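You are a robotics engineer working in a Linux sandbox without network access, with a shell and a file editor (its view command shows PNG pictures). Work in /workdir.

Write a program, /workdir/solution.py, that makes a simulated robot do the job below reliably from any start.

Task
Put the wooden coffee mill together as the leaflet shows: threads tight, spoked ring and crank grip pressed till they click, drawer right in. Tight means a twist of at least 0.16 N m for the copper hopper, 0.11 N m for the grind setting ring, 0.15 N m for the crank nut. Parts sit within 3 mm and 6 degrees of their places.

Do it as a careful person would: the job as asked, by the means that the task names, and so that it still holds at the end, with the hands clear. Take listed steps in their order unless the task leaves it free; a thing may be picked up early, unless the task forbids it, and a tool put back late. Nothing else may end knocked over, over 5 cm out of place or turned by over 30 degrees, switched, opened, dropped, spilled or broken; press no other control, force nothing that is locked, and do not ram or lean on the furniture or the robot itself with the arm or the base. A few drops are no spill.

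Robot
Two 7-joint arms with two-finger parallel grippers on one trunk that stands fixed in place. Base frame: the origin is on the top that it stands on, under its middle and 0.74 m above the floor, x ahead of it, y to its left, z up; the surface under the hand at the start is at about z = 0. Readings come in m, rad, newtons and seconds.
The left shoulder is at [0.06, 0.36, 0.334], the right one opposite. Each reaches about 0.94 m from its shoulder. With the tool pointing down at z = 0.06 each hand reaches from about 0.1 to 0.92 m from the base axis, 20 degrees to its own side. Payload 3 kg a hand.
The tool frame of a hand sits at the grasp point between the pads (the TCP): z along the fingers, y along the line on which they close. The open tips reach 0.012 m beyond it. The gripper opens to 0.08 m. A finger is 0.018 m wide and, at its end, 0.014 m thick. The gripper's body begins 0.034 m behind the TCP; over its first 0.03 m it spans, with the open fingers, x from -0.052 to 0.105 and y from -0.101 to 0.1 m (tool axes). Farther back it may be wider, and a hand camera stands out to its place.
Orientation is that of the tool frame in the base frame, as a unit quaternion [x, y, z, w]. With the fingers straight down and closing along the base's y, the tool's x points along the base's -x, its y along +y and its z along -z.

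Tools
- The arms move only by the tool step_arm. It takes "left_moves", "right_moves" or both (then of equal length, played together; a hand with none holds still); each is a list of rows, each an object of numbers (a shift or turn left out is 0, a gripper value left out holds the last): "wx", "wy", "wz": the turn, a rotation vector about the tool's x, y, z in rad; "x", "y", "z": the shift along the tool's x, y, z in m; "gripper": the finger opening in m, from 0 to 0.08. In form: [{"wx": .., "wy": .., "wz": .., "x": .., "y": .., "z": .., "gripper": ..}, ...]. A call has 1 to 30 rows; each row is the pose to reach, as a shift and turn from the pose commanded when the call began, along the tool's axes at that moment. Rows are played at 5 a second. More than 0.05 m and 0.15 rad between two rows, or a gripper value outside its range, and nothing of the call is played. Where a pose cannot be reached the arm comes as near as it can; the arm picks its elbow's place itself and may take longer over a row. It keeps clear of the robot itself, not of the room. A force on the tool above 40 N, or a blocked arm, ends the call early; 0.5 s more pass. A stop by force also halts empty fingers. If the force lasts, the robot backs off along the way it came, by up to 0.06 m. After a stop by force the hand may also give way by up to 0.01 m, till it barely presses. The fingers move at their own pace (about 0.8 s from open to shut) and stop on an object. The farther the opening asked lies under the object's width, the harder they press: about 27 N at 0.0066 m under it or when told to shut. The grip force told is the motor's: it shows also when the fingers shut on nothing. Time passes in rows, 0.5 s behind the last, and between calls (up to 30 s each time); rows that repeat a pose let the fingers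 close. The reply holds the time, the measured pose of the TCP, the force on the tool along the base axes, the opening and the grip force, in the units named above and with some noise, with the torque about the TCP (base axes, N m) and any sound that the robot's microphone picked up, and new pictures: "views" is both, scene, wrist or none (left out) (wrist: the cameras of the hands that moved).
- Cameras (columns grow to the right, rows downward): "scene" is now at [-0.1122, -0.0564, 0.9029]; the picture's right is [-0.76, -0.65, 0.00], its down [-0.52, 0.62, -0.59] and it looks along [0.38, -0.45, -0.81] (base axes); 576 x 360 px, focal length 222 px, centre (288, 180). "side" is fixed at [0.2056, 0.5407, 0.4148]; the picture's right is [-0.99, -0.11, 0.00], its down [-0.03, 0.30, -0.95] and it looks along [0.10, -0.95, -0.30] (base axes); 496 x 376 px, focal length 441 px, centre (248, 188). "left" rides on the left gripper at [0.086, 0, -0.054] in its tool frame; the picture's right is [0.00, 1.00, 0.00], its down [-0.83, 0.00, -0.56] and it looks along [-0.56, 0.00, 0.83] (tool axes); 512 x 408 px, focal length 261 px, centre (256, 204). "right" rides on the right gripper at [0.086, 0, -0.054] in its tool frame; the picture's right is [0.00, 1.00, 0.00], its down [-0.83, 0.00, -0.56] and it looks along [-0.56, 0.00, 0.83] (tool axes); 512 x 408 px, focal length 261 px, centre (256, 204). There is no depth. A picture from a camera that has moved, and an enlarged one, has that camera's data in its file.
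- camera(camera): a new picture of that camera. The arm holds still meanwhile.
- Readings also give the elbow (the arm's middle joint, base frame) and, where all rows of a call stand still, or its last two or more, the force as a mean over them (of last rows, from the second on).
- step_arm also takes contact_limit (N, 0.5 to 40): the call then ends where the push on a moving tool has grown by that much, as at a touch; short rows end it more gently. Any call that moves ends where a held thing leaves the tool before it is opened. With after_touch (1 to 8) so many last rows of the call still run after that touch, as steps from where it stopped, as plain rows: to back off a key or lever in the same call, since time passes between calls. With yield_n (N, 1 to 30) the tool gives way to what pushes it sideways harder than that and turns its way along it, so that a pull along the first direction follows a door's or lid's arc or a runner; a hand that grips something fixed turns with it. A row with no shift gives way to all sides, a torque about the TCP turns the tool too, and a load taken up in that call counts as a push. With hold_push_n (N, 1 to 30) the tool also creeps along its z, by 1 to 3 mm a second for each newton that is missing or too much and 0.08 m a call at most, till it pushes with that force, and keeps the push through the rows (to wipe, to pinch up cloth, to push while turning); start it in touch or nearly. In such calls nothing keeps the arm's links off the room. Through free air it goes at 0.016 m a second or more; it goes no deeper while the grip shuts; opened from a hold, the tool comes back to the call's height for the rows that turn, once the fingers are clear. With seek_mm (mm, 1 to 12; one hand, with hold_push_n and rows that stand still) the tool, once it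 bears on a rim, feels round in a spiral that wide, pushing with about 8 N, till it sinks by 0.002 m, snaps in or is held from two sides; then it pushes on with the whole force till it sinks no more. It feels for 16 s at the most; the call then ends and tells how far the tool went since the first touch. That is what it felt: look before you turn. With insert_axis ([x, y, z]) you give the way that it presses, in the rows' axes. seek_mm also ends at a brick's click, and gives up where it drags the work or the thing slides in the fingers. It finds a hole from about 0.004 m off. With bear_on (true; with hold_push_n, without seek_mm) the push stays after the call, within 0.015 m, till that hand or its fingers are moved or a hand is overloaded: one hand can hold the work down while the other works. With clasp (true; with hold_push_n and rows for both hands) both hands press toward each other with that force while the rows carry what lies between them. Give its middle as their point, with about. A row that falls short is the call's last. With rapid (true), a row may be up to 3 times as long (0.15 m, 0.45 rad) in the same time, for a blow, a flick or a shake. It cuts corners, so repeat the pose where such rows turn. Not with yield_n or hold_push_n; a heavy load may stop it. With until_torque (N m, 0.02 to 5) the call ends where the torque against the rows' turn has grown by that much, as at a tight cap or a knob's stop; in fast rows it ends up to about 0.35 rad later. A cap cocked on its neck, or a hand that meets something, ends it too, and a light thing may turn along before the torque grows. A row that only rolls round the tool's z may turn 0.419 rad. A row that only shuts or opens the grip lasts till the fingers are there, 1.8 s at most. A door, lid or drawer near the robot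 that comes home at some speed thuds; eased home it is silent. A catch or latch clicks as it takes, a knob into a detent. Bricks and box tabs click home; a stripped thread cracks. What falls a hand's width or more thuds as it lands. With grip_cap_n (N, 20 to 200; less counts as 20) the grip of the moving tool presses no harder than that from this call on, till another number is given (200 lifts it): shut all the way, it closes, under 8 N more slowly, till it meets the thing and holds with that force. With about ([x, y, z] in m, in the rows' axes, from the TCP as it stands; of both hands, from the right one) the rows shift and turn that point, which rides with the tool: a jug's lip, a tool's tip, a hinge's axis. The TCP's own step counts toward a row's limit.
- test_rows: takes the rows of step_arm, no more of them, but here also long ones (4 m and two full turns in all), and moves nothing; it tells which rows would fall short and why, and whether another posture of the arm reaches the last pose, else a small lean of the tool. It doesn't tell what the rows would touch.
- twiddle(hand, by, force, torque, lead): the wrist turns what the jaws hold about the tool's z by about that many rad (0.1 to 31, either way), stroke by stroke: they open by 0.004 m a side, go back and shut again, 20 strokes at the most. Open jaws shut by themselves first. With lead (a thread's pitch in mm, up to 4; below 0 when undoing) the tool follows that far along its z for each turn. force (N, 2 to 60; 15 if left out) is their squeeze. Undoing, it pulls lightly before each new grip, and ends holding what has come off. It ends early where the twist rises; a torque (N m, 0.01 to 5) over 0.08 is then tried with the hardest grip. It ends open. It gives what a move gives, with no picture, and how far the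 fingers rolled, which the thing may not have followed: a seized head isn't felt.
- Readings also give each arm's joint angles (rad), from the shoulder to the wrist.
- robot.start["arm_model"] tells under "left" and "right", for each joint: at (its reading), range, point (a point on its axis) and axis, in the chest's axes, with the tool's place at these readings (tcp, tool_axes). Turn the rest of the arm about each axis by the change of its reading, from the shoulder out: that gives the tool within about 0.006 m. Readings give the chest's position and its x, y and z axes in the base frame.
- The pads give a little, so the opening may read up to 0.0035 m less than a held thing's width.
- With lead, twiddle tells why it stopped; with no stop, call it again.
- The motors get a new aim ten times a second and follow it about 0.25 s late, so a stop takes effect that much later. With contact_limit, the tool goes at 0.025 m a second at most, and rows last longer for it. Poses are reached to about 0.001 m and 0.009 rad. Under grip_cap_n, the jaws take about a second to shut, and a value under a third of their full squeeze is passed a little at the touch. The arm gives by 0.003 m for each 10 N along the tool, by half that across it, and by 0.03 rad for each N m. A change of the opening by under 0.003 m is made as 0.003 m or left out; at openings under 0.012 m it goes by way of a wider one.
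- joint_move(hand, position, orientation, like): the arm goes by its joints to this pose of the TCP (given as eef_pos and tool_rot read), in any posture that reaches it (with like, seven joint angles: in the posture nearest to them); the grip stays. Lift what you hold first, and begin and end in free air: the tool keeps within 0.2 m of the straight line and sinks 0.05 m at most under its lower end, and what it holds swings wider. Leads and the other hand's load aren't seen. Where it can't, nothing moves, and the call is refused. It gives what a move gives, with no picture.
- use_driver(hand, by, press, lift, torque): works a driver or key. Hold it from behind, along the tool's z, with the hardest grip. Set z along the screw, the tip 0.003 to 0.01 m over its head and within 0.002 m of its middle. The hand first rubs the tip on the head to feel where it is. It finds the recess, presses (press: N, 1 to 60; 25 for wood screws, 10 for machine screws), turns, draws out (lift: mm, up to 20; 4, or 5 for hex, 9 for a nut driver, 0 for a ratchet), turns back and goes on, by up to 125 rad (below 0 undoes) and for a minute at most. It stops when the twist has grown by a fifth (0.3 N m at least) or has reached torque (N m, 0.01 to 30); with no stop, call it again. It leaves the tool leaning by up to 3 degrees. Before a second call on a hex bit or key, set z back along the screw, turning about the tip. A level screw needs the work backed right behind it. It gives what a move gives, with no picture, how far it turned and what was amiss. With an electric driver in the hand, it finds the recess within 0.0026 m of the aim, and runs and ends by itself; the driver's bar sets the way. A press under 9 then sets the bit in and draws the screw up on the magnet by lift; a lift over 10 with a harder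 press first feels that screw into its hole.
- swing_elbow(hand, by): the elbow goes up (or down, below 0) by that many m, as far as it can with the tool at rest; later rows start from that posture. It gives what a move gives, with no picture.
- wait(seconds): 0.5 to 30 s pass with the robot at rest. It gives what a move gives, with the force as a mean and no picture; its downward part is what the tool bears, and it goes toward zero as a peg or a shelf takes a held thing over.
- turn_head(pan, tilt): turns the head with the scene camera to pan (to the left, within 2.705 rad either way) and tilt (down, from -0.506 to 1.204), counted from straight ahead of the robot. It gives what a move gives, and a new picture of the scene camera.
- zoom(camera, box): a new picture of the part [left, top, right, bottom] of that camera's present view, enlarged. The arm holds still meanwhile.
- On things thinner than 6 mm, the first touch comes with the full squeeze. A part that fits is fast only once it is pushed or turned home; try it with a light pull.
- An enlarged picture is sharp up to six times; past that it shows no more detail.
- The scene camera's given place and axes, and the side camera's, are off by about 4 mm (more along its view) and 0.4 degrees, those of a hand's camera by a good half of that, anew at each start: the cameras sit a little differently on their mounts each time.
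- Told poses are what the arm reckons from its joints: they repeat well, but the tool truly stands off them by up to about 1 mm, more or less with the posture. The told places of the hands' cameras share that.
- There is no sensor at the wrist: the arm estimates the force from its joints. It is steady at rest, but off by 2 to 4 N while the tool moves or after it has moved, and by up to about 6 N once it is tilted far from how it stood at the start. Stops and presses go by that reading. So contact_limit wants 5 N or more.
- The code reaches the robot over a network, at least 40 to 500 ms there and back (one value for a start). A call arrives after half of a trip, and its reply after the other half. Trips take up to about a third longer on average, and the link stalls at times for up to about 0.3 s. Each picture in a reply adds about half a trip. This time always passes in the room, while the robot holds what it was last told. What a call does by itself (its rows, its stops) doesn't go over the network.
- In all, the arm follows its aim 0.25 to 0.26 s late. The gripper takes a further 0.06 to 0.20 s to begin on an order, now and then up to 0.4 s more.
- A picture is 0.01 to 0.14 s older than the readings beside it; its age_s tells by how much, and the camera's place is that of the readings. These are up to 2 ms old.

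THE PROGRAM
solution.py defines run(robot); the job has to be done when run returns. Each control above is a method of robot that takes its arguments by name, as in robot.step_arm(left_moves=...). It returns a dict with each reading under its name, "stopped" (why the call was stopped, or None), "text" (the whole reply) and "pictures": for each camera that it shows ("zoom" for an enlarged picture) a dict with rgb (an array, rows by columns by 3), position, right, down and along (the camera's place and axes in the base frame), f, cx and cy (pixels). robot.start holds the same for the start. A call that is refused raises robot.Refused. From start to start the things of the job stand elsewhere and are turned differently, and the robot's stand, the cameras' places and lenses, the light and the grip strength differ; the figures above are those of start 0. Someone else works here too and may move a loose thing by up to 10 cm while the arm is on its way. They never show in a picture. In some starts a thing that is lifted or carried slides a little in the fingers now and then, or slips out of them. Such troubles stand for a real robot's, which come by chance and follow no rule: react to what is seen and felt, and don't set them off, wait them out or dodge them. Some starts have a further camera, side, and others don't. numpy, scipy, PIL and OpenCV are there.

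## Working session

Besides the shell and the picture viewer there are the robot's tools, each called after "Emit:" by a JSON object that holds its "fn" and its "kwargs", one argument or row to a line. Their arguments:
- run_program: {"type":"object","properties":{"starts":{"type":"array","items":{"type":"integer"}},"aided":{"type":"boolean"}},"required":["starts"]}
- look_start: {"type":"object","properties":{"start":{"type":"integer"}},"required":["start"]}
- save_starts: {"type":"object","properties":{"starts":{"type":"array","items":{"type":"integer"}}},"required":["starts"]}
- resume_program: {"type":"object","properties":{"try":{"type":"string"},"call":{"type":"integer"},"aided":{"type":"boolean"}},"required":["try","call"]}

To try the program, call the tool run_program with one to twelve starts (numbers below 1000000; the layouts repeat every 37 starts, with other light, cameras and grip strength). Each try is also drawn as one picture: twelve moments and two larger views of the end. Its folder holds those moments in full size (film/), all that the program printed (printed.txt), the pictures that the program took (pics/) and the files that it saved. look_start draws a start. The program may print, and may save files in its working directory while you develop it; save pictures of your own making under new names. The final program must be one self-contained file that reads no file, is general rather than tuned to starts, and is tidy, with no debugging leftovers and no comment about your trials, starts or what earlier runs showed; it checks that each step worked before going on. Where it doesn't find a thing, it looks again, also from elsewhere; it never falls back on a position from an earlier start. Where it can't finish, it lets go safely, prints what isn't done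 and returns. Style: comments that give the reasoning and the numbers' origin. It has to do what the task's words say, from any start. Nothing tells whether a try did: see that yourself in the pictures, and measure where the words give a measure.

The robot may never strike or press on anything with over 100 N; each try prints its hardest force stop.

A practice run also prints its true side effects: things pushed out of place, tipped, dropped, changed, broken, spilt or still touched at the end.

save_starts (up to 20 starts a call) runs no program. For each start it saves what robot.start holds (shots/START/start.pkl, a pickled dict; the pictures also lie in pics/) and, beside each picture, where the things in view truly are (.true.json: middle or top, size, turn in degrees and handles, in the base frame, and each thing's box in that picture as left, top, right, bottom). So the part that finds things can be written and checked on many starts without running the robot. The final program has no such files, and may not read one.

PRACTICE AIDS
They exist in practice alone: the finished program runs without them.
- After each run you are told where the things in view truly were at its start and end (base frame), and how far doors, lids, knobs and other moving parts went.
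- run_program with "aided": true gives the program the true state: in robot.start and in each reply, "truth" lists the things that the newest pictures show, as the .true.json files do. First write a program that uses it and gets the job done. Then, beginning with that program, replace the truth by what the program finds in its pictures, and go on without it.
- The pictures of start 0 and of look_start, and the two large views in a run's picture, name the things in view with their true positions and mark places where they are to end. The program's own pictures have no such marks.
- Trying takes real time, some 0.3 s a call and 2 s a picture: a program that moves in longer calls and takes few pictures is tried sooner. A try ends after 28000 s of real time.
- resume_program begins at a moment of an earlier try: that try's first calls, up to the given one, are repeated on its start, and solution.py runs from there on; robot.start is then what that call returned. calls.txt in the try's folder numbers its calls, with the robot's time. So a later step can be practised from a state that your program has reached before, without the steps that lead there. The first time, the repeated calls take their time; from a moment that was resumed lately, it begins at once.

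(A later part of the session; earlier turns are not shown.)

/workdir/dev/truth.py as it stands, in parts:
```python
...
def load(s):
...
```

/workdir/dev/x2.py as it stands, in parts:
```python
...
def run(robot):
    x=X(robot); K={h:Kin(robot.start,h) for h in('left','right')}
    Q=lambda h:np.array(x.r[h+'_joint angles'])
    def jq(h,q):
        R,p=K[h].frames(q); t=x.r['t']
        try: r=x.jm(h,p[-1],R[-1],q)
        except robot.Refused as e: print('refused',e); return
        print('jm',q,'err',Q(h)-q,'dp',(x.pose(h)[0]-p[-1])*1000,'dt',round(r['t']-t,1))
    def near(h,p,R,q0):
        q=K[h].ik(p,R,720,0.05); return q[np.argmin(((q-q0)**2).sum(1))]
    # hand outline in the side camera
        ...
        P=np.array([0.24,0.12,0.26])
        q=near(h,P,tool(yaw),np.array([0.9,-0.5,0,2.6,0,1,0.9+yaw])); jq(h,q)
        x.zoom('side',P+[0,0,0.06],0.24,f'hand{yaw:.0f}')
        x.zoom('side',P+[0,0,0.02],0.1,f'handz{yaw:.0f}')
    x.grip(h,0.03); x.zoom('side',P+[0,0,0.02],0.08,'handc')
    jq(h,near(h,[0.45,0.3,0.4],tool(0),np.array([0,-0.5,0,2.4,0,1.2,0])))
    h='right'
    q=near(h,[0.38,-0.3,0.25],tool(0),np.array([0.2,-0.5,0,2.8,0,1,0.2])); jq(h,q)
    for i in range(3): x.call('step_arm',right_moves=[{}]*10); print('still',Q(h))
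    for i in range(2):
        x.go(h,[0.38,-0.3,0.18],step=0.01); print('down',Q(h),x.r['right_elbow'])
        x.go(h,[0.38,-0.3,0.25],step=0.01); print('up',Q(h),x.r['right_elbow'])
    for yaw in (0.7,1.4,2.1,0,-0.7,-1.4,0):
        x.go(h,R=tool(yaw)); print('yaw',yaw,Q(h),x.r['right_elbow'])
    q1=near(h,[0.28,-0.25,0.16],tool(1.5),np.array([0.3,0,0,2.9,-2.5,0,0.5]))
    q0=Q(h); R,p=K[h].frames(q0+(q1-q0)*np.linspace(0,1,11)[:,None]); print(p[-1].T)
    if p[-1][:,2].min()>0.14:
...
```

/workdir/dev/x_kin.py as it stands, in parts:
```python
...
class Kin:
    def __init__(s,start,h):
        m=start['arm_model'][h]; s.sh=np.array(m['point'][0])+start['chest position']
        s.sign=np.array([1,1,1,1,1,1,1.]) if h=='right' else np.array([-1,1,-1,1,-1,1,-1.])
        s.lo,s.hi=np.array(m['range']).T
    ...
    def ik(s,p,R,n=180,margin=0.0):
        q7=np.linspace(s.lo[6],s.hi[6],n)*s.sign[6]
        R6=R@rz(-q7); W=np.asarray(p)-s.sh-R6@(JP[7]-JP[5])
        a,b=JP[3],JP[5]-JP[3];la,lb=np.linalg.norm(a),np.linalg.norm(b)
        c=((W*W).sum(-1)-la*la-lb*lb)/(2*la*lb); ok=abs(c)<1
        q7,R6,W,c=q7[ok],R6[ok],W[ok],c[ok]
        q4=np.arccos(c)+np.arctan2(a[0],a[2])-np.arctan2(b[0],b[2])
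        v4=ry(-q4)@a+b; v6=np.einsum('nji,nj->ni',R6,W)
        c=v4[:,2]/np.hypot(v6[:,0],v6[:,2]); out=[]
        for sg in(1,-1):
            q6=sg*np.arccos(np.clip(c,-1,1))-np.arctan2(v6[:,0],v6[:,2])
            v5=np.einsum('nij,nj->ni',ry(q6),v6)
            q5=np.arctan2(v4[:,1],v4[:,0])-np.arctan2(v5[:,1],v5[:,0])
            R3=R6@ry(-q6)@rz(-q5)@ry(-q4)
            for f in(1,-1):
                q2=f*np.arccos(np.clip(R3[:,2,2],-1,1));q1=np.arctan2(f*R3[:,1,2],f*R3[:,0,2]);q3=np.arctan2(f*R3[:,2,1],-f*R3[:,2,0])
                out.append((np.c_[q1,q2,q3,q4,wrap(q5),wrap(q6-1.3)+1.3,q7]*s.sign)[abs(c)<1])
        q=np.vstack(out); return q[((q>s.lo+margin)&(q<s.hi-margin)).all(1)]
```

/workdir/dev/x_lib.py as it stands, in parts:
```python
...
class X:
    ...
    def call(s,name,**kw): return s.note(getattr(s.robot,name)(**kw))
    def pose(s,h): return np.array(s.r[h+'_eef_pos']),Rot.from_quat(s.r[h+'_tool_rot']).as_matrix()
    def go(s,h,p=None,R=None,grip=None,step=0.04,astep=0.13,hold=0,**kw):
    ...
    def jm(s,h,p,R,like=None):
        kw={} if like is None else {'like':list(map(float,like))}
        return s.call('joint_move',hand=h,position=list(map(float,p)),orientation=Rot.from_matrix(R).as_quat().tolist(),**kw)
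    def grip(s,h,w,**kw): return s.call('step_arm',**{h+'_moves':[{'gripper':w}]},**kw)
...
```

View /workdir/dev/o.png

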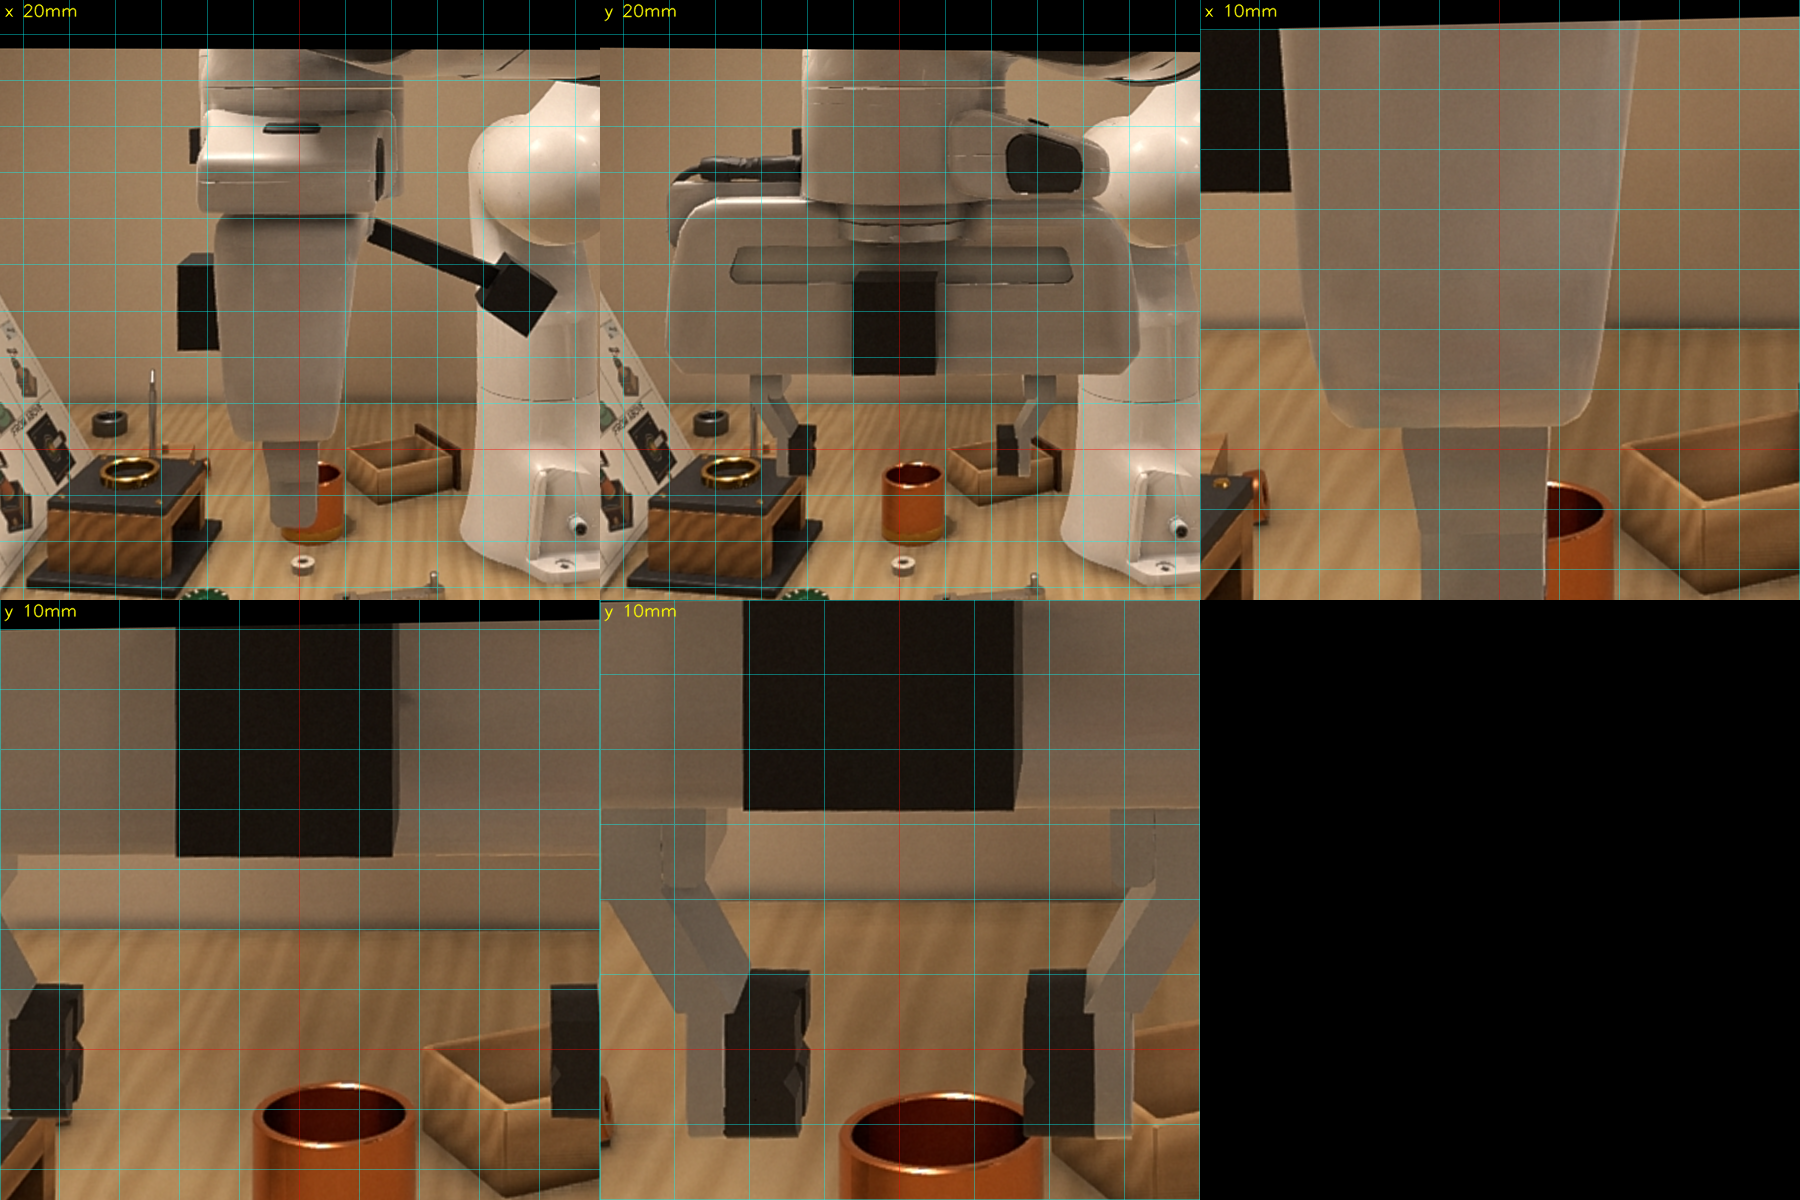

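```bash
cd /workdir; mkdir -p dev/src
cat > dev/src/10_geom.py <<'E'
import itertools
import time

import cv2
import numpy as np
from scipy import ndimage
from scipy.spatial.transform import Rotation

# --------------------------------------------------------------------------------------
# Geometry. A pose is a 4 x 4 matrix; lengths are in metres, angles in radians.
# --------------------------------------------------------------------------------------
MM = 0.001
DEG = np.pi / 180
UP = np.array([0.0, 0.0, 1.0])


class Trouble(Exception):
    """A step did not work out; the message says what was seen or felt."""


def turn(axis, angle):
    """Rotation matrices about coordinate axis 0, 1 or 2, for any array of angles."""
    angle = np.asarray(angle, float)
    i, j = (axis + 1) % 3, (axis + 2) % 3
    rot = np.zeros(angle.shape + (3, 3))
    rot[..., axis, axis] = 1
    rot[..., i, i] = rot[..., j, j] = np.cos(angle)
    rot[..., j, i] = np.sin(angle)
    rot[..., i, j] = -np.sin(angle)
    return rot


def pose(place=(0, 0, 0), rot=np.eye(3)):
    matrix = np.eye(4)
    matrix[:3, :3], matrix[:3, 3] = rot, place
    return matrix


def upright(x, y, z=0.0, yaw=0.0):
    return pose((x, y, z), turn(2, yaw))


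def inverse(frame):
    return pose(-frame[:3, :3].T @ frame[:3, 3], frame[:3, :3].T)


def carry(frame, points):
    """Points given in a frame, expressed in that frame's parent."""
    return np.asarray(points, float) @ frame[:3, :3].T + frame[:3, 3]


def shifted(frame, by):
    return pose(frame[:3, 3] + by, frame[:3, :3])


def swung(frame, centre, rotvec):
    """The frame after a turn about a point."""
    rot = Rotation.from_rotvec(rotvec).as_matrix()
    return pose(centre + rot @ (frame[:3, 3] - centre), rot @ frame[:3, :3])


def rotvec_of(rot):
    return Rotation.from_matrix(rot).as_rotvec()


def wrap(angle, period=2 * np.pi):
    return (angle + period / 2) % period - period / 2


def yaw_of(frame):
    return np.arctan2(frame[1, 0], frame[0, 0])


def tilt_of(frame):
    return np.arccos(np.clip(frame[2, 2], -1, 1))


def norm(vectors):
    return np.linalg.norm(vectors, axis=-1)


def unit(vectors):
    return vectors / np.maximum(norm(vectors), 1e-12)[..., None]


def hand_rot(yaw, pitch=0.0):
    """Fingers down with the camera on the robot's side at yaw 0; pitch lifts the camera."""
    return turn(2, yaw) @ turn(1, pitch) @ np.diag([-1.0, 1.0, -1.0])


def between(start, end, step, step_angle):
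    """Evenly spaced poses on the straight way from start (left out) to end."""
    shift = end[:3, 3] - start[:3, 3]
    spin = rotvec_of(end[:3, :3] @ start[:3, :3].T)
    count = max(1, int(np.ceil(max(norm(shift) / step, norm(spin) / step_angle) - 1e-6)))
    return [shifted(swung(start, start[:3, 3], spin * k / count), shift * k / count)
            for k in range(1, count + 1)]


class Blocks:
    """Obstacles: boxes whose upright edges may be rounded, which covers cylinders too."""

    def __init__(self, blocks):
        """blocks: (pose of the middle, half sizes, rounding radius) each."""
        self.into = np.array([inverse(frame)[:3] for frame, _, _ in blocks])
        self.half = np.array([half for _, half, _ in blocks], float)
        self.round = np.array([radius for _, _, radius in blocks], float)

    def distance(self, points):
        """Distance from each point to the nearest block."""
        points = np.asarray(points)
        local = points.reshape(-1, 3) @ self.into[:, :, :3].reshape(-1, 3).T
        out = abs(local.reshape(-1, len(self.half), 3) + self.into[:, :, 3]) - self.half
        side = np.hypot(np.maximum(out[..., 0], 0), np.maximum(out[..., 1], 0)) - self.round
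        gap = np.hypot(np.maximum(side, 0), np.maximum(out[..., 2], 0))
        return gap.min(1).reshape(points.shape[:-1])


def box_block(frame, x, y, z):
    """The block that spans these ranges in a frame."""
    span = np.array([x, y, z], float)
    return frame @ pose(span.mean(1)), np.diff(span)[:, 0] / 2, 0.0


def round_block(frame, radius, z):
    return frame @ pose((0, 0, np.mean(z))), (0, 0, (z[1] - z[0]) / 2), radius

E
cat > dev/src/30_arm.py <<'E'

# --------------------------------------------------------------------------------------
# The arms. The controller knows nothing of the room, and a wall stands beside the right
# arm, so every move is first played through on a model made of balls.
# --------------------------------------------------------------------------------------
# Points on the seven joint axes and the TCP with all joints at zero, from the shoulder:
# robot.start["arm_model"] turned back to zero. Joints 1, 3, 5, 7 turn about z, the rest
# about y; the left arm counts its z joints the other way round.
JOINT_POINTS = np.array([[0, 0, 0], [0, 0, 0], [0, 0, .316], [.0825, 0, .316], [0, 0, .7],
                         [0, 0, .7], [-.088, 0, .807], [-.088, 0, .907]])


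def both_sides(balls):
    """The balls (x, y, z, radius, ...) and their mirror images in y."""
    return balls + [(x, -y, *rest) for x, y, *rest in balls if y]


# (x, y, z, radius, joint that carries it), in the same zero posture.
LINK_BALLS = np.array(both_sides([
    (0, .065, 0, .065, 0), (0, 0, .09, .068, 1), (0, 0, .16, .064, 1), (0, 0, .23, .064, 2),
    (.045, .03, .28, .06, 2), (.0825, .052, .316, .062, 2), (.04, .03, .365, .06, 3),
    (0, 0, .41, .062, 3), (0, 0, .47, .06, 4), (0, .04, .53, .052, 4), (0, .07, .59, .044, 4),
    (0, .075, .645, .044, 4), (0, .072, .7, .058, 4), (0, 0, .7, .058, 5),
    (-.045, .03, .7, .052, 5), (-.088, .02, .675, .054, 5), (-.088, 0, .725, .05, 5)]))
UPPER_ARM = LINK_BALLS[:, 4] < 2
# The gripper in its tool frame, outlined in side views: flange, body, a box on its -x
# side, and the camera on its stalk.
HAND_BALLS = np.array(both_sides(
    [(0, 0, -.135, .048), (0, .065, -.118, .032), (0, .085, -.095, .022)]
    + [(0, y, -.054, .021) for y in np.linspace(0, .084, 8)]
    + [(0, y, -.08, .03) for y in np.linspace(0, .075, 4)]
    + [(-.037, .008, -.056, .019), (-.037, .008, -.074, .019), (.045, 0, -.092, .01),
       (.063, 0, -.083, .01), (.094, .005, -.067, .021)]))
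# A finger, with y counted from its pad's face.
FINGER_BALLS = np.array([(x, .007, z, .0068) for x in (-.0035, .0035) for z in (.0055, -.003)]
                        + [(0, .014, -.014, .01), (0, .017, -.026, .011)])
FINGER_TIP = 0.012
OPEN = 0.08

ROW_SHIFT, ROW_TURN, MAX_ROWS = 0.04, 0.13, 30   # a little under what step_arm allows
JOINT_MARGIN = 0.06      # nearer to a limit the controller starts to swing the elbow out
TRAVEL_GAP = 0.02        # room kept round arm and load on the way
TRAVEL_FLOOR = 0.06      # loose parts may have been moved; the tallest is 55 mm


class Arm:
    def __init__(self, cell, side):
        self.cell, self.side = cell, side
        model = cell.robot.start["arm_model"][side]
        self.shoulder = np.array(model["point"][0]) + cell.robot.start["chest position"]
        self.sign = np.where(np.arange(7) % 2, 1, np.sign(model["axis"][0][2]))
        self.low, self.high = np.array(model["range"]).T
        self.load = None          # the Thing in the fingers
        self.in_hand = None       # its pose in the tool frame
        self.random = np.random.default_rng(0)

    # ---- readings ----
    def reading(self, name):
        return np.array(self.cell.reply[f"{self.side}_{name}"])

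    @property
    def joints(self):
        return self.reading("joint angles")

    @property
    def tool(self):
        return pose(self.reading("eef_pos"), Rotation.from_quat(self.reading("tool_rot")).as_matrix())

    @property
    def width(self):
        return float(self.reading("width"))

    @property
    def other(self):
        return next(arm for arm in self.cell.arms if arm is not self)

    # ---- kinematics ----
    def frames(self, joints):
        """Rotations and places of the seven joints and the tool, for an array of postures."""
        angles = np.asarray(joints) * self.sign
        rot, place = np.eye(3), np.broadcast_to(self.shoulder, angles.shape[:-1] + (3,))
        rots, places = [], []
        for k in range(7):
            rot = rot @ turn(1 if k % 2 else 2, angles[..., k])
            rots.append(rot)
            places.append(place)
            place = place + rot @ (JOINT_POINTS[k + 1] - JOINT_POINTS[k])
        return np.stack(rots + [rot], -3), np.stack(places + [place], -2)

    def tool_at(self, joints):
        rots, places = self.frames(joints)
        return pose(places[7], rots[7])

    def slack(self, joints):
        """How far the joint nearest to a limit is from it."""
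        return np.minimum(joints - self.low, self.high - joints).min(-1)

    def postures(self, tool, count=120):
        """All postures that reach a pose, sampled along the last joint (closed form)."""
        q7 = np.linspace(self.low[6], self.high[6], count) * self.sign[6]
        rot6 = tool[:3, :3] @ turn(2, -q7)
        wrist = tool[:3, 3] - self.shoulder - rot6 @ (JOINT_POINTS[7] - JOINT_POINTS[5])
        upper, fore = JOINT_POINTS[3], JOINT_POINTS[5] - JOINT_POINTS[3]
        bend = (norm(wrist) ** 2 - upper @ upper - fore @ fore) / (2 * norm(upper) * norm(fore))
        q7, rot6, wrist, bend = (a[abs(bend) < 1] for a in (q7, rot6, wrist, bend))
        q4 = np.arccos(bend) + np.arctan2(upper[0], upper[2]) - np.arctan2(fore[0], fore[2])
        # The line from shoulder to wrist, as forearm and wrist see it, gives joints 5 and 6.
        seen4 = turn(1, -q4) @ upper + fore
        seen6 = np.einsum("nji,nj->ni", rot6, wrist)
        ratio = seen4[:, 2] / np.hypot(seen6[:, 0], seen6[:, 2])
        found = []
        for flip6, flip2 in itertools.product((1, -1), repeat=2):
            q6 = flip6 * np.arccos(np.clip(ratio, -1, 1)) - np.arctan2(seen6[:, 0], seen6[:, 2])
            seen5 = np.einsum("nij,nj->ni", turn(1, q6), seen6)
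            q5 = np.arctan2(seen4[:, 1], seen4[:, 0]) - np.arctan2(seen5[:, 1], seen5[:, 0])
            rot3 = rot6 @ turn(1, -q6) @ turn(2, -q5) @ turn(1, -q4)
            q1 = np.arctan2(flip2 * rot3[:, 1, 2], flip2 * rot3[:, 0, 2])
            q2 = flip2 * np.arccos(np.clip(rot3[:, 2, 2], -1, 1))
            q3 = np.arctan2(flip2 * rot3[:, 2, 1], -flip2 * rot3[:, 2, 0])
            middle6 = (self.low[5] + self.high[5]) / 2
            joints = np.c_[q1, q2, q3, q4, wrap(q5), wrap(q6 - middle6) + middle6, q7]
            found.append((joints * self.sign)[abs(ratio) < 1])
        joints = np.vstack(found)
        return joints[self.slack(joints) > JOINT_MARGIN]

    def follow(self, joints, tools):
        """The postures that step_arm goes through: it takes the smallest joint steps.

        Works on several first postures at once. Gives (poses, postures, 7), and for each
        first posture whether the way stays reachable and off the joint limits."""
        joints, way = np.atleast_2d(joints), []
        good = np.ones(len(joints), bool)
        for tool in tools:
            before = joints
            for _ in range(2):
                rots, places = self.frames(joints)
                axes = np.where((np.arange(7) % 2)[:, None], rots[:, :7, :, 1], rots[:, :7, :, 2])
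                jacobian = np.concatenate([np.cross(axes, places[:, 7:] - places[:, :7]), axes], 2)
                jacobian *= self.sign[:, None]
                spin = np.cross(rots[:, 7], tool[:3, :3], axisa=1, axisb=0).sum(1) / 2
                error = np.c_[tool[:3, 3] - places[:, 7], spin]
                gram = jacobian.transpose(0, 2, 1) @ jacobian + 1e-5 * np.eye(6)
                joints = joints + (jacobian @ np.linalg.solve(gram, error[..., None]))[..., 0]
            good &= (norm(error) < 0.004) & (abs(joints - before).max(1) < 0.25)
            good &= self.slack(joints) > JOINT_MARGIN / 2
            way.append(joints)
        return np.array(way), good

    # ---- room ----
    def hand_balls(self, opening, loaded=True):
        fingers = FINGER_BALLS + (0, opening / 2, 0, 0)
        balls = [HAND_BALLS, fingers, fingers * (1, -1, 1, 1)]
        if loaded and self.load is not None:
            own = self.load.model.balls
            balls.append(np.c_[carry(self.in_hand, own[:, :3]), own[:, 3]])
        return np.vstack(balls)

    def balls(self, joints, hand):
        """Centres of the link balls and of the hand's balls for an array of postures."""
        rots, places = self.frames(joints)
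        owner = LINK_BALLS[:, 4].astype(int)
        links = places[..., owner, :] + np.einsum("...nij,nj->...ni", rots[..., owner, :, :],
                                                  LINK_BALLS[:, :3] - JOINT_POINTS[owner])
        return links, places[..., 7:, :] + hand[:, :3] @ np.swapaxes(rots[..., 7, :, :], -1, -2)

    def link_gap(self, joints, blocks, with_other=True):
        """Room between the links and the obstacles, and between the hand and the robot."""
        hand = self.hand_balls(OPEN)
        links, tips = self.balls(joints, hand)
        radii = LINK_BALLS[:, 3]
        gap = (blocks.distance(links[..., ~UPPER_ARM, :]) - radii[~UPPER_ARM]).min(-1)
        pairs = [(tips, hand[:, 3], links[..., UPPER_ARM, :], radii[UPPER_ARM])]
        if with_other:
            far_hand = self.other.hand_balls(OPEN)
            pairs.append((np.concatenate([links, tips], -2), np.r_[radii, hand[:, 3]],
                          np.vstack(self.other.balls(self.other.joints, far_hand)),
                          np.r_[radii, far_hand[:, 3]]))
        for mine, my_radii, theirs, their_radii in pairs:
            square = ((mine ** 2).sum(-1)[..., :, None] + (theirs ** 2).sum(-1)[..., None, :]
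                      - 2 * mine @ np.swapaxes(theirs, -1, -2))
            apart = np.sqrt(np.maximum(square, 0)) - my_radii[:, None] - their_radii
            gap = np.minimum(gap, apart.min((-1, -2)))
        return gap

    def hand_gap(self, tools, blocks, opening, loaded=False):
        """Room between the hand and the obstacles at each of these tool poses."""
        hand, tools = self.hand_balls(opening, loaded), np.asarray(tools)
        centres = hand[:, :3] @ np.swapaxes(tools[..., :3, :3], -1, -2) + tools[..., None, :3, 3]
        return (blocks.distance(centres) - hand[:, 3]).min(-1)

    def travel_gap(self, joints, blocks):
        hand = self.hand_balls(self.width)
        tips = self.balls(joints, hand)[1]
        above = tips[..., 2] - TRAVEL_FLOOR + TRAVEL_GAP
        return np.minimum(self.link_gap(joints, blocks),
                          (np.minimum(blocks.distance(tips), above) - hand[:, 3]).min(-1))

    # ---- straight moves ----
    def play(self, tools, opening=None, origin=None, **options):
        """Plays poses as step_arm rows, counted from where the tool is (or from origin)."""
        back = inverse(self.tool if origin is None else origin)
        rows = []
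        for tool in tools:
            step = back @ tool
            values = np.r_[step[:3, 3], rotvec_of(step[:3, :3])]
            rows.append(dict(zip(("x", "y", "z", "wx", "wy", "wz"), values.tolist())))
            if opening is not None:
                rows[-1]["gripper"] = float(np.clip(opening, 0, OPEN))
        return self.cell.call("step_arm", **{f"{self.side}_moves": rows}, **options)

    def line(self, tool, step=ROW_SHIFT, opening=None, **options):
        """Goes straight to a pose; tells whether it got there without a stop."""
        while True:
            tools = between(self.tool, tool, step, ROW_TURN)
            if self.play(tools[:MAX_ROWS], opening, **options)["stopped"]:
                return False
            if len(tools) <= MAX_ROWS:
                return True

    def fingers(self, opening, **options):
        return self.play([self.tool], opening, **options)

    # ---- travel ----
    def route(self, goal, blocks):
        """Postures between which straight joint moves keep clear (two random trees that meet)."""
        start = self.joints
        ends = np.array([start, goal])
        end_gaps = np.minimum(self.travel_gap(ends, blocks) - 0.003, TRAVEL_GAP)

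        def free_part(a, b):
            way = np.linspace(a, b, int(abs(b - a).max() / 0.04) + 2)
            # A move may begin or end nearer to things than it should pass them.
            wanted = np.minimum((end_gaps + 0.03 * norm(way[:, None] - ends)).min(1), TRAVEL_GAP)
            blocked = np.flatnonzero(self.travel_gap(way, blocks) < wanted)
            return (True, b) if not len(blocked) else (False, way[max(blocked[0] - 3, 0)])

        if free_part(start, goal)[0]:
            return [goal]
        trees = [[(start, None)], [(goal, None)]]
        for attempt in range(900):
            spread = 0.35 + attempt / 400
            aim = start + (goal - start) * self.random.random() + self.random.normal(0, spread, 7)
            aim = np.clip(aim, self.low + 0.16, self.high - 0.16)
            tips = {}
            for k in (attempt % 2, 1 - attempt % 2):
                near = min(trees[k], key=lambda node: norm(node[0] - aim))
                met, aim = free_part(near[0], aim)
                tips[k] = (aim, near)
                if norm(aim - near[0]) > 0.1:
                    trees[k].append(tips[k])
            if met:
                break
        else:
            return None
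        halves = [[], []]
        for k, node in tips.items():
            while node:
                halves[k].append(node[0])
                node = node[1]
        way = halves[0][::-1] + halves[1][1:]
        for _ in range(40):      # cut corners
            if len(way) > 2:
                k = self.random.integers(1, len(way) - 1)
                nearer = (way[k - 1] + way[k + 1]) / 2
                nearer = nearer + (way[k] - nearer) * self.random.uniform(0.3, 0.9)
                if free_part(way[k - 1], way[k + 1])[0]:
                    del way[k]
                elif free_part(way[k - 1], nearer)[0] and free_part(nearer, way[k + 1])[0]:
                    way[k] = nearer
        return way[1:]

    def joint_line(self, goal):
        """A straight move in the joints, in pieces that joint_move takes as they are."""
        start = self.joints
        places = self.frames(np.linspace(start, goal, 15))[1][:, 7]
        bulge = norm(places - np.linspace(places[0], places[-1], 15)).max()
        if bulge > 0.12 or places[:, 2].min() < min(places[0, 2], places[-1, 2]) - 0.03:
            return self.joint_line((start + goal) / 2) and self.joint_line(goal)
        tool = self.tool_at(goal)
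        reply = self.cell.call("joint_move", hand=self.side, position=tool[:3, 3].tolist(),
                               orientation=Rotation.from_matrix(tool[:3, :3]).as_quat().tolist(),
                               like=goal.tolist())
        return not reply["stopped"]

    def travel(self, goal):
        """Goes to a posture through free air."""
        way = self.route(goal, self.cell.blocks())
        if way is None:
            raise Trouble(f"no free way for the {self.side} arm")
        for joints in way:
            if not self.joint_line(joints):
                raise Trouble(f"the {self.side} arm was stopped on its way")

    def strain(self, joints):
        """A cost for postures: near a limit, twisted, or with the elbow hanging out."""
        near_limit = np.maximum(0.3 - np.minimum(joints - self.low, self.high - joints), 0)
        elbow = self.frames(joints)[1][..., 3, 2]
        return (8 * (near_limit ** 2).sum(-1) / 0.3 + 0.25 * abs(joints[..., [0, 2, 4]]).sum(-1)
                + 6 * np.maximum(0.52 - elbow, 0))

    def best_posture(self, tools, blocks, with_other=True):
        """The cheapest posture at the first pose from which step_arm can go through the rest.

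        Gives (cost, posture), or None."""
        # The last pose is mostly the hardest to reach, so the search runs backwards from it.
        joints = self.postures(tools[-1])
        if len(joints):
            joints = joints[self.link_gap(joints, blocks, with_other) > TRAVEL_GAP / 2]
        if not len(joints):
            return None
        joints = joints[np.argsort(self.strain(joints))][:60]
        joints = joints[::1 + len(joints) // 16]
        back = [tools[-1]]
        for tool in tools[-2::-1]:
            back += between(back[-1], tool, 0.012, 0.06)
        way, good = self.follow(joints, back)
        if not good.any():
            return None
        way = way[:, good]
        gap = self.link_gap(way[::-3], blocks, with_other).min(0)
        cost = (self.strain(way).max(0) + 0.25 * norm(way[-1] - self.joints)
                + 30 * np.maximum(0.04 - gap, 0))
        cost[gap < TRAVEL_GAP / 2] = np.inf
        best = np.argmin(cost)
        return (cost[best], way[-1, best]) if np.isfinite(cost[best]) else None

E
cat > dev/t.py <<'E'
import pickle,types
exec(open('dev/src/10_geom.py').read());exec(open('dev/src/30_arm.py').read())
np.set_printoptions(precision=3,suppress=True,linewidth=150)
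d=pickle.load(open('shots/0/start.pkl','rb'))
cell=types.SimpleNamespace(robot=types.SimpleNamespace(start=d),reply=d)
cell.arms=[Arm(cell,'left'),Arm(cell,'right')];a=cell.arms[1]
q=np.array([0.182,-0.597,0.007,2.869,0.,0.867,0.19]);T=a.tool_at(q)
way,good=a.follow(q,between(T,pose(T[:3,3],hand_rot(2.1)),.01,.05));print(way[13::14,0],good)
print(cell.arms[0].tool_at(cell.arms[0].joints),cell.arms[0].tool)
B=Blocks([box_block(np.eye(4),(-1,1),(-1,1),(-1,0)),box_block(np.eye(4),(-1,1),(-1,-.745),(-1,2))])
t=time.time();r=a.best_posture([pose((.19,-.49,.12),hand_rot(1.5)),pose((.175,-.478,.03),hand_rot(1.5))],B);print(r,time.time()-t)
t=time.time();print(a.route(r[1],B),time.time()-t)
E
python3 dev/t.py
```

```text
[[ 0.312 -0.602 -0.137  2.868 -0.104  0.871 -0.416]
 [ 0.443 -0.616 -0.28   2.864 -0.209  0.883 -1.021]
 [ 0.574 -0.641 -0.422  2.858 -0.316  0.906 -1.623]] [ True]
[[-1.    -0.001 -0.001  0.554]
 [-0.001  1.    -0.    -0.083]
 [ 0.001 -0.    -1.     0.321]
 [ 0.     0.     0.     1.   ]] [[-1.     0.     0.     0.554]
 [ 0.     1.     0.    -0.083]
 [ 0.     0.    -1.     0.321]
 [ 0.     0.     0.     1.   ]]
None 0.06147503852844238Traceback (most recent call last):
  File "/workdir/dev/t.py", line 12, in <module>
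    t=time.time();print(a.route(r[1],B),time.time()-t)
                                ~^^^
TypeError: 'NoneType' object is not subscriptable
```

```bash
cd /workdir; cat >> dev/t.py <<'E'
E
sed -i '$d' dev/t.py; cat >> dev/t.py <<'E'
for yaw in(0,1.5,3.0):
  for P in ((.175,-.478,.03),(.19,-.49,.12),(.2,-.5,.1)):
    q=a.postures(pose(P,hand_rot(yaw)))
    if len(q):
        g=a.link_gap(q,B);i=np.argmax(g);print(yaw,P,len(q),g.max(),q[i])
    else: print(yaw,P,'none')
q=a.postures(pose((.175,-.478,.03),hand_rot(1.5)))
way,good=a.follow(q,between(pose((.175,-.478,.03),hand_rot(1.5)),pose((.19,-.49,.12),hand_rot(1.5)),.012,.06));print(good,a.slack(way).min(0),way[:,3])
E
python3 dev/t.py | tail -32
```

```text
[[ 0.312 -0.602 -0.137  2.868 -0.104  0.871 -0.416]
 [ 0.443 -0.616 -0.28   2.864 -0.209  0.883 -1.021]
 [ 0.574 -0.641 -0.422  2.858 -0.316  0.906 -1.623]] [ True]
[[-1.    -0.001 -0.001  0.554]
 [-0.001  1.    -0.    -0.083]
 [ 0.001 -0.    -1.     0.321]
 [ 0.     0.     0.     1.   ]] [[-1.     0.     0.     0.554]
 [ 0.     1.     0.    -0.083]
 [ 0.     0.    -1.     0.321]
 [ 0.     0.     0.     1.   ]]
None 0.026659250259399414
0 (0.175, -0.478, 0.03) 30 0.12269624405151802 [-0.594  0.245  0.01   2.891  2.727 -0.006 -3.311]
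0 (0.19, -0.49, 0.12) 58 0.03965227396335404 [ 0.282 -0.161 -0.926  2.875  2.794 -0.385 -3.455]
0 (0.2, -0.5, 0.1) 76 0.05499766740863067 [ 0.542  0.11  -1.462  2.828 -2.787 -0.32   1.885]
1.5 (0.175, -0.478, 0.03) 28 0.11748705264550571 [-0.622  0.248  0.016  2.884  2.773 -0.011  1.403]
1.5 (0.19, -0.49, 0.12) 57 0.04003390949598375 [ 1.298  0.158 -2.222  2.874 -2.801 -0.384  0.393]
1.5 (0.2, -0.5, 0.1) 68 0.05518909575322907 [-2.104  0.106  1.446  2.826  2.802 -0.319  1.307]
3.0 (0.175, -0.478, 0.03) 30 0.12230990959204557 [-0.599  0.246  0.012  2.889  2.735 -0.007 -0.04 ]
3.0 (0.19, -0.49, 0.12) 55 0.03832940694010227 [ 0.319 -0.17  -0.952  2.878  2.767 -0.387 -0.136]
3.0 (0.2, -0.5, 0.1) 78 0.055163435330128865 [-2.608 -0.106  1.694  2.826 -2.8   -0.32  -1.098]
[False False False False False False False False False False False False False False False False False False False False False False False False
 False False False False] [-0.349 -0.349 -0.345 -0.335 -0.314  0.036 -0.057 -0.974 -0.746 -0.633 -0.574 -0.529 -0.493 -0.464 -0.44  -0.445 -0.471 -0.501 -0.538 -0.586 -0.649
 -0.796 -0.254 -0.    -0.09  -1.459 -1.554 -1.597] [[-1.188  0.164  0.001  2.977 -2.336  0.    -0.35 ]
 [-0.958  0.087 -0.295  3.045 -2.092 -0.03  -0.659]
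 [-0.723 -0.085 -0.637  3.216 -1.524  0.051 -1.334]
 [-0.748 -0.257 -0.598  3.3   -1.201  0.152 -1.634]
 [-0.699 -0.429 -0.641  3.341 -1.038  0.293 -1.777]
 [-0.669 -0.586 -0.674  3.36  -0.96   0.434 -1.842]
 [-0.651 -0.727 -0.685  3.37  -0.903  0.565 -1.881]
 [-0.636 -0.849 -0.685  3.372 -0.853  0.682 -1.905]]
```

```bash
cd /workdir; cat > dev/t.py <<'E'
import pickle,cv2,numpy as np
for s in range(37):
    d=pickle.load(open(f'shots/{s}/start.pkl','rb'));o=[]
    for c in('left','right','scene'):
        g=cv2.cvtColor(d['pictures'][c]['rgb'],cv2.COLOR_RGB2GRAY).astype(np.float32)
        a=np.hypot(cv2.Sobel(g,-1,1,0),cv2.Sobel(g,-1,0,1));gb=cv2.GaussianBlur(g,(0,0),1.5);b=np.hypot(cv2.Sobel(gb,-1,1,0),cv2.Sobel(gb,-1,0,1))
        m=b>np.percentile(b,98)
        n=np.median(abs(g-cv2.GaussianBlur(g,(0,0),1))[b<np.percentile(b,30)])
        o.append('%.2f n%.1f m%3d'%(a[m].mean()/b[m].mean(),n,g.mean()))
    print(s,' | '.join(o),end='  ||  ' if s%2==0 else '\n')
E
python3 dev/t.py
```

```text
0 1.92 n0.6 m137 | 2.03 n1.1 m114 | 1.70 n0.6 m124  ||  1 1.72 n1.1 m124 | 1.48 n1.1 m115 | 1.77 n0.5 m135
2 1.69 n0.8 m136 | 1.98 n0.7 m112 | 1.96 n0.8 m115  ||  3 1.58 n0.7 m100 | 1.60 n1.1 m 78 | 1.78 n1.2 m124
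4 2.00 n0.4 m101 | 1.84 n0.5 m 97 | 1.87 n0.5 m119  ||  5 1.81 n0.8 m116 | 1.78 n1.0 m126 | 1.75 n0.7 m123
6 1.64 n1.1 m130 | 1.62 n1.0 m105 | 1.91 n0.7 m146  ||  7 1.86 n0.8 m 95 | 1.58 n0.5 m102 | 1.99 n0.8 m116
8 1.64 n1.0 m126 | 1.93 n0.5 m101 | 1.73 n1.1 m137  ||  9 1.91 n0.9 m149 | 1.70 n0.9 m117 | 2.04 n0.4 m113
10 1.80 n0.3 m115 | 1.95 n1.0 m118 | 1.88 n0.8 m136  ||  11 1.70 n0.5 m123 | 2.17 n0.9 m131 | 1.88 n0.6 m137
12 1.89 n0.5 m135 | 1.94 n0.4 m128 | 1.80 n0.9 m137  ||  13 1.94 n0.5 m132 | 1.75 n0.9 m144 | 1.70 n0.8 m133
14 1.89 n0.9 m115 | 1.65 n1.1 m 92 | 1.87 n0.9 m125  ||  15 1.87 n0.6 m115 | 2.01 n0.5 m 95 | 1.89 n1.2 m123
16 1.77 n0.5 m130 | 1.80 n1.1 m126 | 1.99 n0.5 m144  ||  17 2.16 n0.9 m145 | 1.82 n0.4 m136 | 2.12 n1.3 m138
18 1.93 n0.7 m119 | 1.59 n0.9 m 97 | 1.85 n0.5 m107  ||  19 1.89 n0.5 m118 | 2.05 n0.7 m108 | 1.88 n1.2 m149
20 1.89 n0.4 m128 | 1.52 n0.4 m100 | 1.76 n0.8 m144  ||  21 1.87 n0.5 m142 | 1.90 n0.4 m112 | 2.01 n0.5 m144
22 2.03 n0.6 m128 | 1.94 n0.7 m 95 | 1.70 n0.4 m129  ||  23 2.13 n0.6 m120 | 1.70 n0.4 m100 | 2.01 n0.9 m128
24 1.82 n0.5 m101 | 1.57 n0.7 m 78 | 1.99 n0.5 m110  ||  25 2.26 n1.2 m 93 | 2.09 n0.4 m100 | 1.93 n0.7 m139
26 1.91 n1.0 m128 | 1.96 n0.8 m140 | 2.11 n0.6 m135  ||  27 1.98 n0.7 m142 | 1.82 n0.9 m129 | 2.06 n0.5 m132
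28 1.93 n1.0 m115 | 1.66 n1.2 m136 | 1.93 n0.4 m142  ||  29 1.56 n0.5 m118 | 1.93 n0.8 m104 | 1.74 n1.0 m137
30 1.68 n0.8 m128 | 1.69 n0.6 m130 | 1.97 n0.6 m146  ||  31 2.18 n0.7 m133 | 1.80 n0.4 m 89 | 1.83 n0.4 m127
32 2.21 n1.0 m131 | 1.66 n0.8 m113 | 1.70 n0.9 m155  ||  33 1.99 n0.7 m116 | 1.83 n0.4 m105 | 1.82 n0.6 m129
34 2.08 n0.8 m105 | 1.71 n0.4 m 95 | 1.69 n0.8 m127  ||  35 1.70 n0.5 m104 | 1.74 n0.4 m107 | 1.71 n0.4 m127
36 1.79 n0.7 m140 | 1.59 n0.4 m156 | 2.06 n0.9 m128  ||  
```

```bash
cd /workdir; cat > dev/x_cell.py <<'E'

import pickle,types
np.set_printoptions(precision=4,suppress=True,linewidth=170)
SHORT={'wooden coffee mill':'mill','grounds drawer':'drawer','ring burr':'burr','burr shaft':'shaft','bronze bush':'bush','crank spacer':'spacer','mill crank':'crank','copper hopper':'hopper','spoked bearing ring':'spoked','grind setting ring':'setting','crank nut':'nut','crank grip':'grip','shaft holder':'holder','leaflet':'leaflet'}
CAM=np.array([0.086,0,-0.054]); ALONG=unit(np.array([-0.56,0,0.83]))
def proj(p,X):
    d=np.asarray(X,float)-p['position']; z=d@p['along']
    return np.stack([p['cx']+p['f']*(d@p['right'])/z,p['cy']+p['f']*(d@p['down'])/z],-1)
class XCell:
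    def __init__(s,robot,line):
        s.robot=robot; s.reply=robot.start; s.T={}; s.note(robot.start); s.line=line; s.skip=set()
        s.arms=[Arm(s,'left'),Arm(s,'right')]; s.left,s.right=s.arms
    def note(s,r):
        if 'left_eef_pos' in r: s.reply=r
        for t in r.get('truth') or []:
            n=SHORT.get(t['name'])
            if n is None or (n=='leaflet' and t['centre'][1]>0.05): continue
            s.T[n]=t
        if r.get('stopped'): print('   STOP',r['stopped'])
        return r
    def call(s,name,**kw): return s.note(getattr(s.robot,name)(**kw))
    def blocks(s,without=()):
        I=np.eye(4); L=s.line
        b=[box_block(I,(-1,1.5),(-2,2),(-1,0)),box_block(I,(-1,1.5),(-2,L-.71),(-1,2)),box_block(I,(.15,.8),(L+.03,L+.9),(0,.075)),box_block(I,(.4,.8),(L+.2,L+.9),(0,.16)),
           round_block(pose((0,0,0)),.055,(0,.2)),box_block(I,(-.2,.02),(-.05,.05),(0,1))]
        for y in(-.36,.36): b+=[round_block(pose((.06,y,0)),.075,(0,.27)),box_block(pose((.06,y,0)),(-.16,.05),(-.095,.095),(0,.1))]
        for f in(upright(.624,L+.268,0,-np.pi/2),upright(*s.T['leaflet']['centre'][:2],0,s.T['leaflet']['yaw']*DEG)):
            b.append(box_block(f@pose((0,-.0965,0),turn(0,-.52)),(-.21,.21),(0,.2),(-.02,.31)))
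        for n,t in s.T.items():
            if n=='leaflet' or n in without or n in s.skip: continue
            f=upright(*t['centre'][:2],0,t['yaw']*DEG);h=np.array(t['size'])/2;z=tuple(t['foot_top_z'])
            if n=='mill': b+=[box_block(f,(-.065,.065),(-.065,.065),(0,.008)),box_block(f,(-.053,.053),(-.053,.053),(0,.07)),round_block(f,.027,(0,.08))]
            elif n=='shaft': b+=[round_block(f,.004,z),round_block(f,.014,(z[0],z[0]+.03))]
            elif n in('drawer','crank','holder'): b.append(box_block(f,(-h[0],h[0]),(-h[1],h[1]),z))
            else: b.append(round_block(f,h[0] if t['tilt']<20 else h.max(),z))
        return Blocks(b)
    def view(s,target,yaws,pitch,dist,arms=None):
        B=s.blocks();best=None
        for a in arms or s.arms:
            for yaw in yaws:
                R=hand_rot(yaw,pitch);T=pose(np.array(target)-R@(CAM+ALONG*dist),R)
                if a.hand_gap(T,B,OPEN)<0.008: continue
                r=a.best_posture([T],B)
                if r and(best is None or r[0]<best[0]): best=(r[0],a,r[1])
        if best is None: print('no view',target,pitch,dist); return None
        try: best[1].travel(best[2])
        except Trouble as e: print(e); return None
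        return best[1]
    def zoom(s,a,target,size,name=None):
        T=a.tool;al=T[:3,:3]@ALONG;ri=T[:3,1]
        p=dict(position=carry(T,CAM),along=al,right=ri,down=np.cross(al,ri),f=261.3,cx=256,cy=204); W,H=512,408
        u,v=proj(p,target); hh=np.clip(p['f']*size/2/((np.array(target)-p['position'])@p['along']),H/12,H/2); hw=hh*W/H
        u=np.clip(u,hw,W-hw); v=np.clip(v,hh,H-hh)
        pic=s.call('zoom',camera=a.side,box=[int(round(k)) for k in(u-hw,v-hh,u+hw,v+hh)])['pictures']['zoom']
        if name: pickle.dump(dict(pic,truth=dict(s.T),side=a.side,tool=a.tool,q=a.joints,width=a.width),open(name+'.pkl','wb'))
        return pic
    def park(s,a):
        y=0.42 if a.side=='left' else max(-0.45,s.line-0.71+0.17)
        r=a.best_posture([pose((.42,y,.40),hand_rot(0))],s.blocks()); a.travel(r[1])
    def show(s,a,tag=''):
        r=s.reply;h=a.side; print(tag,'t',r['t'],r[h+'_eef_pos'],'F',r[h+'_wrist_force'],'T',r[h+'_wrist_torque'],'w',r[h+'_width'],r[h+'_finger_force'],'|',' / '.join(l for l in r['text'].split('head pan')[-1].split('\n')[1:] if not l.startswith('stop')))
E
cat > dev/x3.py <<'E'
def run(robot):
    c=XCell(robot,0.167); T=c.T; c.park(c.left); a=c.right
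    m=np.array(T['mill']['centre'])+[0,0,0.03]
    k=0
    for yaw,pitch,dist in((-1.5,0,.17),(0,0,.17),(1.5,0,.17),(3,0,.17),(0,.5,.2),(2.2,.5,.15),(0.8,-.4,.2),(-0.5,-.4,.22),(0.1,-.55,.25)):
        if c.view(m,[yaw],pitch,dist,[a]):
            c.zoom(a,m-[0,0,.015 if pitch<0 else 0],0.17,f'mill_{k}'); c.zoom(a,m+[0,0,.005],0.065,f'millz_{k}'); k+=1
    for n in('hopper','spoked','setting','nut','grip','crank','burr','spacer','bush','shaft','drawer','holder'):
        p=np.array(T[n]['centre']); size=max(T[n]['size'])*1.35
        for k,(pitch,dist) in enumerate(((-.55,.17),(0,.15),(.5,.13))):
            for d in(dist,dist+.03,dist+.07):
                if n in('shaft','drawer','holder'): d+=0.05
                if c.view(p,np.arange(-3,3,.4),pitch,d,[a]):
                    c.zoom(a,p,size,f'{n}_{k}')
                    if n=='shaft':
                        c.zoom(a,p+[0,0,.048],.04,f'shafttop_{k}');c.zoom(a,p-[0,0,.042],.04,f'shaftbot_{k}')
                    if n=='crank':
                        e=turn(2,T[n]['yaw']*DEG)[:,0]*.036
                        c.zoom(a,p+e,.035,f'crankp_{k}');c.zoom(a,p-e,.035,f'crankm_{k}')
                    break
E
cat dev/src/10_geom.py dev/src/30_arm.py dev/x_cell.py dev/x3.py > solution.py
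```

```text
(no output)
```

Emit:
{"fn": "run_program", "kwargs": {
  "starts": [19],
  "aided": true
}}

```text
start 19: the program crashed; ended at 95 s after 51 calls; force stops 0; side effects: none; picture: runs/007_start19/film.png
truly, at the start (base frame, m): wooden coffee mill middle [0.4, -0.125, 0.04], turned -90.0 degrees; grounds drawer middle [0.231, -0.241, 0.022], turned -81.0 degrees; ring burr middle [0.213, -0.128, 0.01], turned -110.0 degrees; burr shaft middle [0.469, -0.273, 0.066], turned -88.0 degrees; bronze bush middle [0.514, -0.381, 0.012], turned 107.0 degrees; crank spacer middle [0.504, -0.177, 0.004], turned 96.0 degrees; mill crank middle [0.144, -0.103, 0.012], turned -78.0 degrees; copper hopper middle [0.303, 0.1, 0.028], turned 143.0 degrees; spoked bearing ring middle [0.468, 0.141, 0.01], turned 149.0 degrees; grind setting ring middle [0.282, -0.114, 0.01], turned -78.0 degrees; crank nut middle [0.458, -0.002, 0.009], turned -65.0 degrees; crank grip middle [0.206, 0.114, 0.014], turned 135.0 degrees; leaflet middle [0.624, -0.12, 0.133], turned -90.0 degrees; shaft holder middle [0.471, -0.307, 0.014], turned -88.0 degrees; mesh filter middle [0.44, 0.25, 0.032], turned -90.0 degrees; teal dripper middle [0.31, 0.239, 0.033], turned -90.0 degrees
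truly, at the end (base frame, m): wooden coffee mill middle [0.4, -0.125, 0.04], turned -90.0 degrees; grounds drawer middle [0.231, -0.241, 0.022], turned -81.0 degrees; ring burr middle [0.213, -0.128, 0.01], turned -110.0 degrees; burr shaft middle [0.469, -0.273, 0.066], turned -88.0 degrees; bronze bush middle [0.514, -0.381, 0.012], turned 107.0 degrees; crank spacer middle [0.504, -0.177, 0.004], turned 96.0 degrees; mill crank middle [0.144, -0.103, 0.012], turned -78.0 degrees; copper hopper middle [0.303, 0.1, 0.028], turned 143.0 degrees; spoked bearing ring middle [0.468, 0.141, 0.01], turned 149.0 degrees; grind setting ring middle [0.282, -0.114, 0.01], turned -78.0 degrees; crank nut middle [0.458, -0.002, 0.009], turned -65.0 degrees; crank grip middle [0.206, 0.114, 0.014], turned 135.0 degrees; teal dripper middle [0.31, 0.239, 0.033], turned -90.0 degrees; mesh filter middle [0.44, 0.25, 0.032], turned -90.0 degrees; walnut post middle [0.475, 0.43, 0.074], turned -90.0 degrees; walnut post middle [0.475, 0.49, 0.074], turned -90.0 degrees
Traceback (most recent call last):
  File "solution.py", line 527, in run
    if c.view(p,np.arange(-3,3,.4),pitch,d,[a]):
       ~~~~~~^^^^^^^^^^^^^^^^^^^^^^^^^^^^^^^^^^
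  File "solution.py", line 499, in view
    try: best[1].travel(best[2])
         ~~~~~~~~~~~~~~^^^^^^^^^
  File "solution.py", line 418, in travel
    if not self.joint_line(joints):
           ~~~~~~~~~~~~~~~^^^^^^^^
  File "solution.py", line 407, in joint_line
    reply = self.cell.call("joint_move", hand=self.side, position=tool[:3, 3].tolist(),
  File "solution.py", line 474, in call
    def call(s,name,**kw): return s.note(getattr(s.robot,name)(**kw))
                                         ~~~~~~~~~~~~~~~~~~~~~^^^^^^
Refused: it found no way there; nothing moved
```

```bash
cd /workdir; ls runs/007*/ | tr '\n' ' '
```

```text
calls.txt film film.png hopper_0.pkl hopper_1.pkl hopper_2.pkl mill_0.pkl mill_1.pkl mill_2.pkl mill_3.pkl mill_4.pkl mill_5.pkl mill_6.pkl mill_7.pkl mill_8.pkl millz_0.pkl millz_1.pkl millz_2.pkl millz_3.pkl millz_4.pkl millz_5.pkl millz_6.pkl millz_7.pkl millz_8.pkl pics printed.txt setting_0.pkl solution.py spoked_0.pkl spoked_1.pkl spoked_2.pkl 
```

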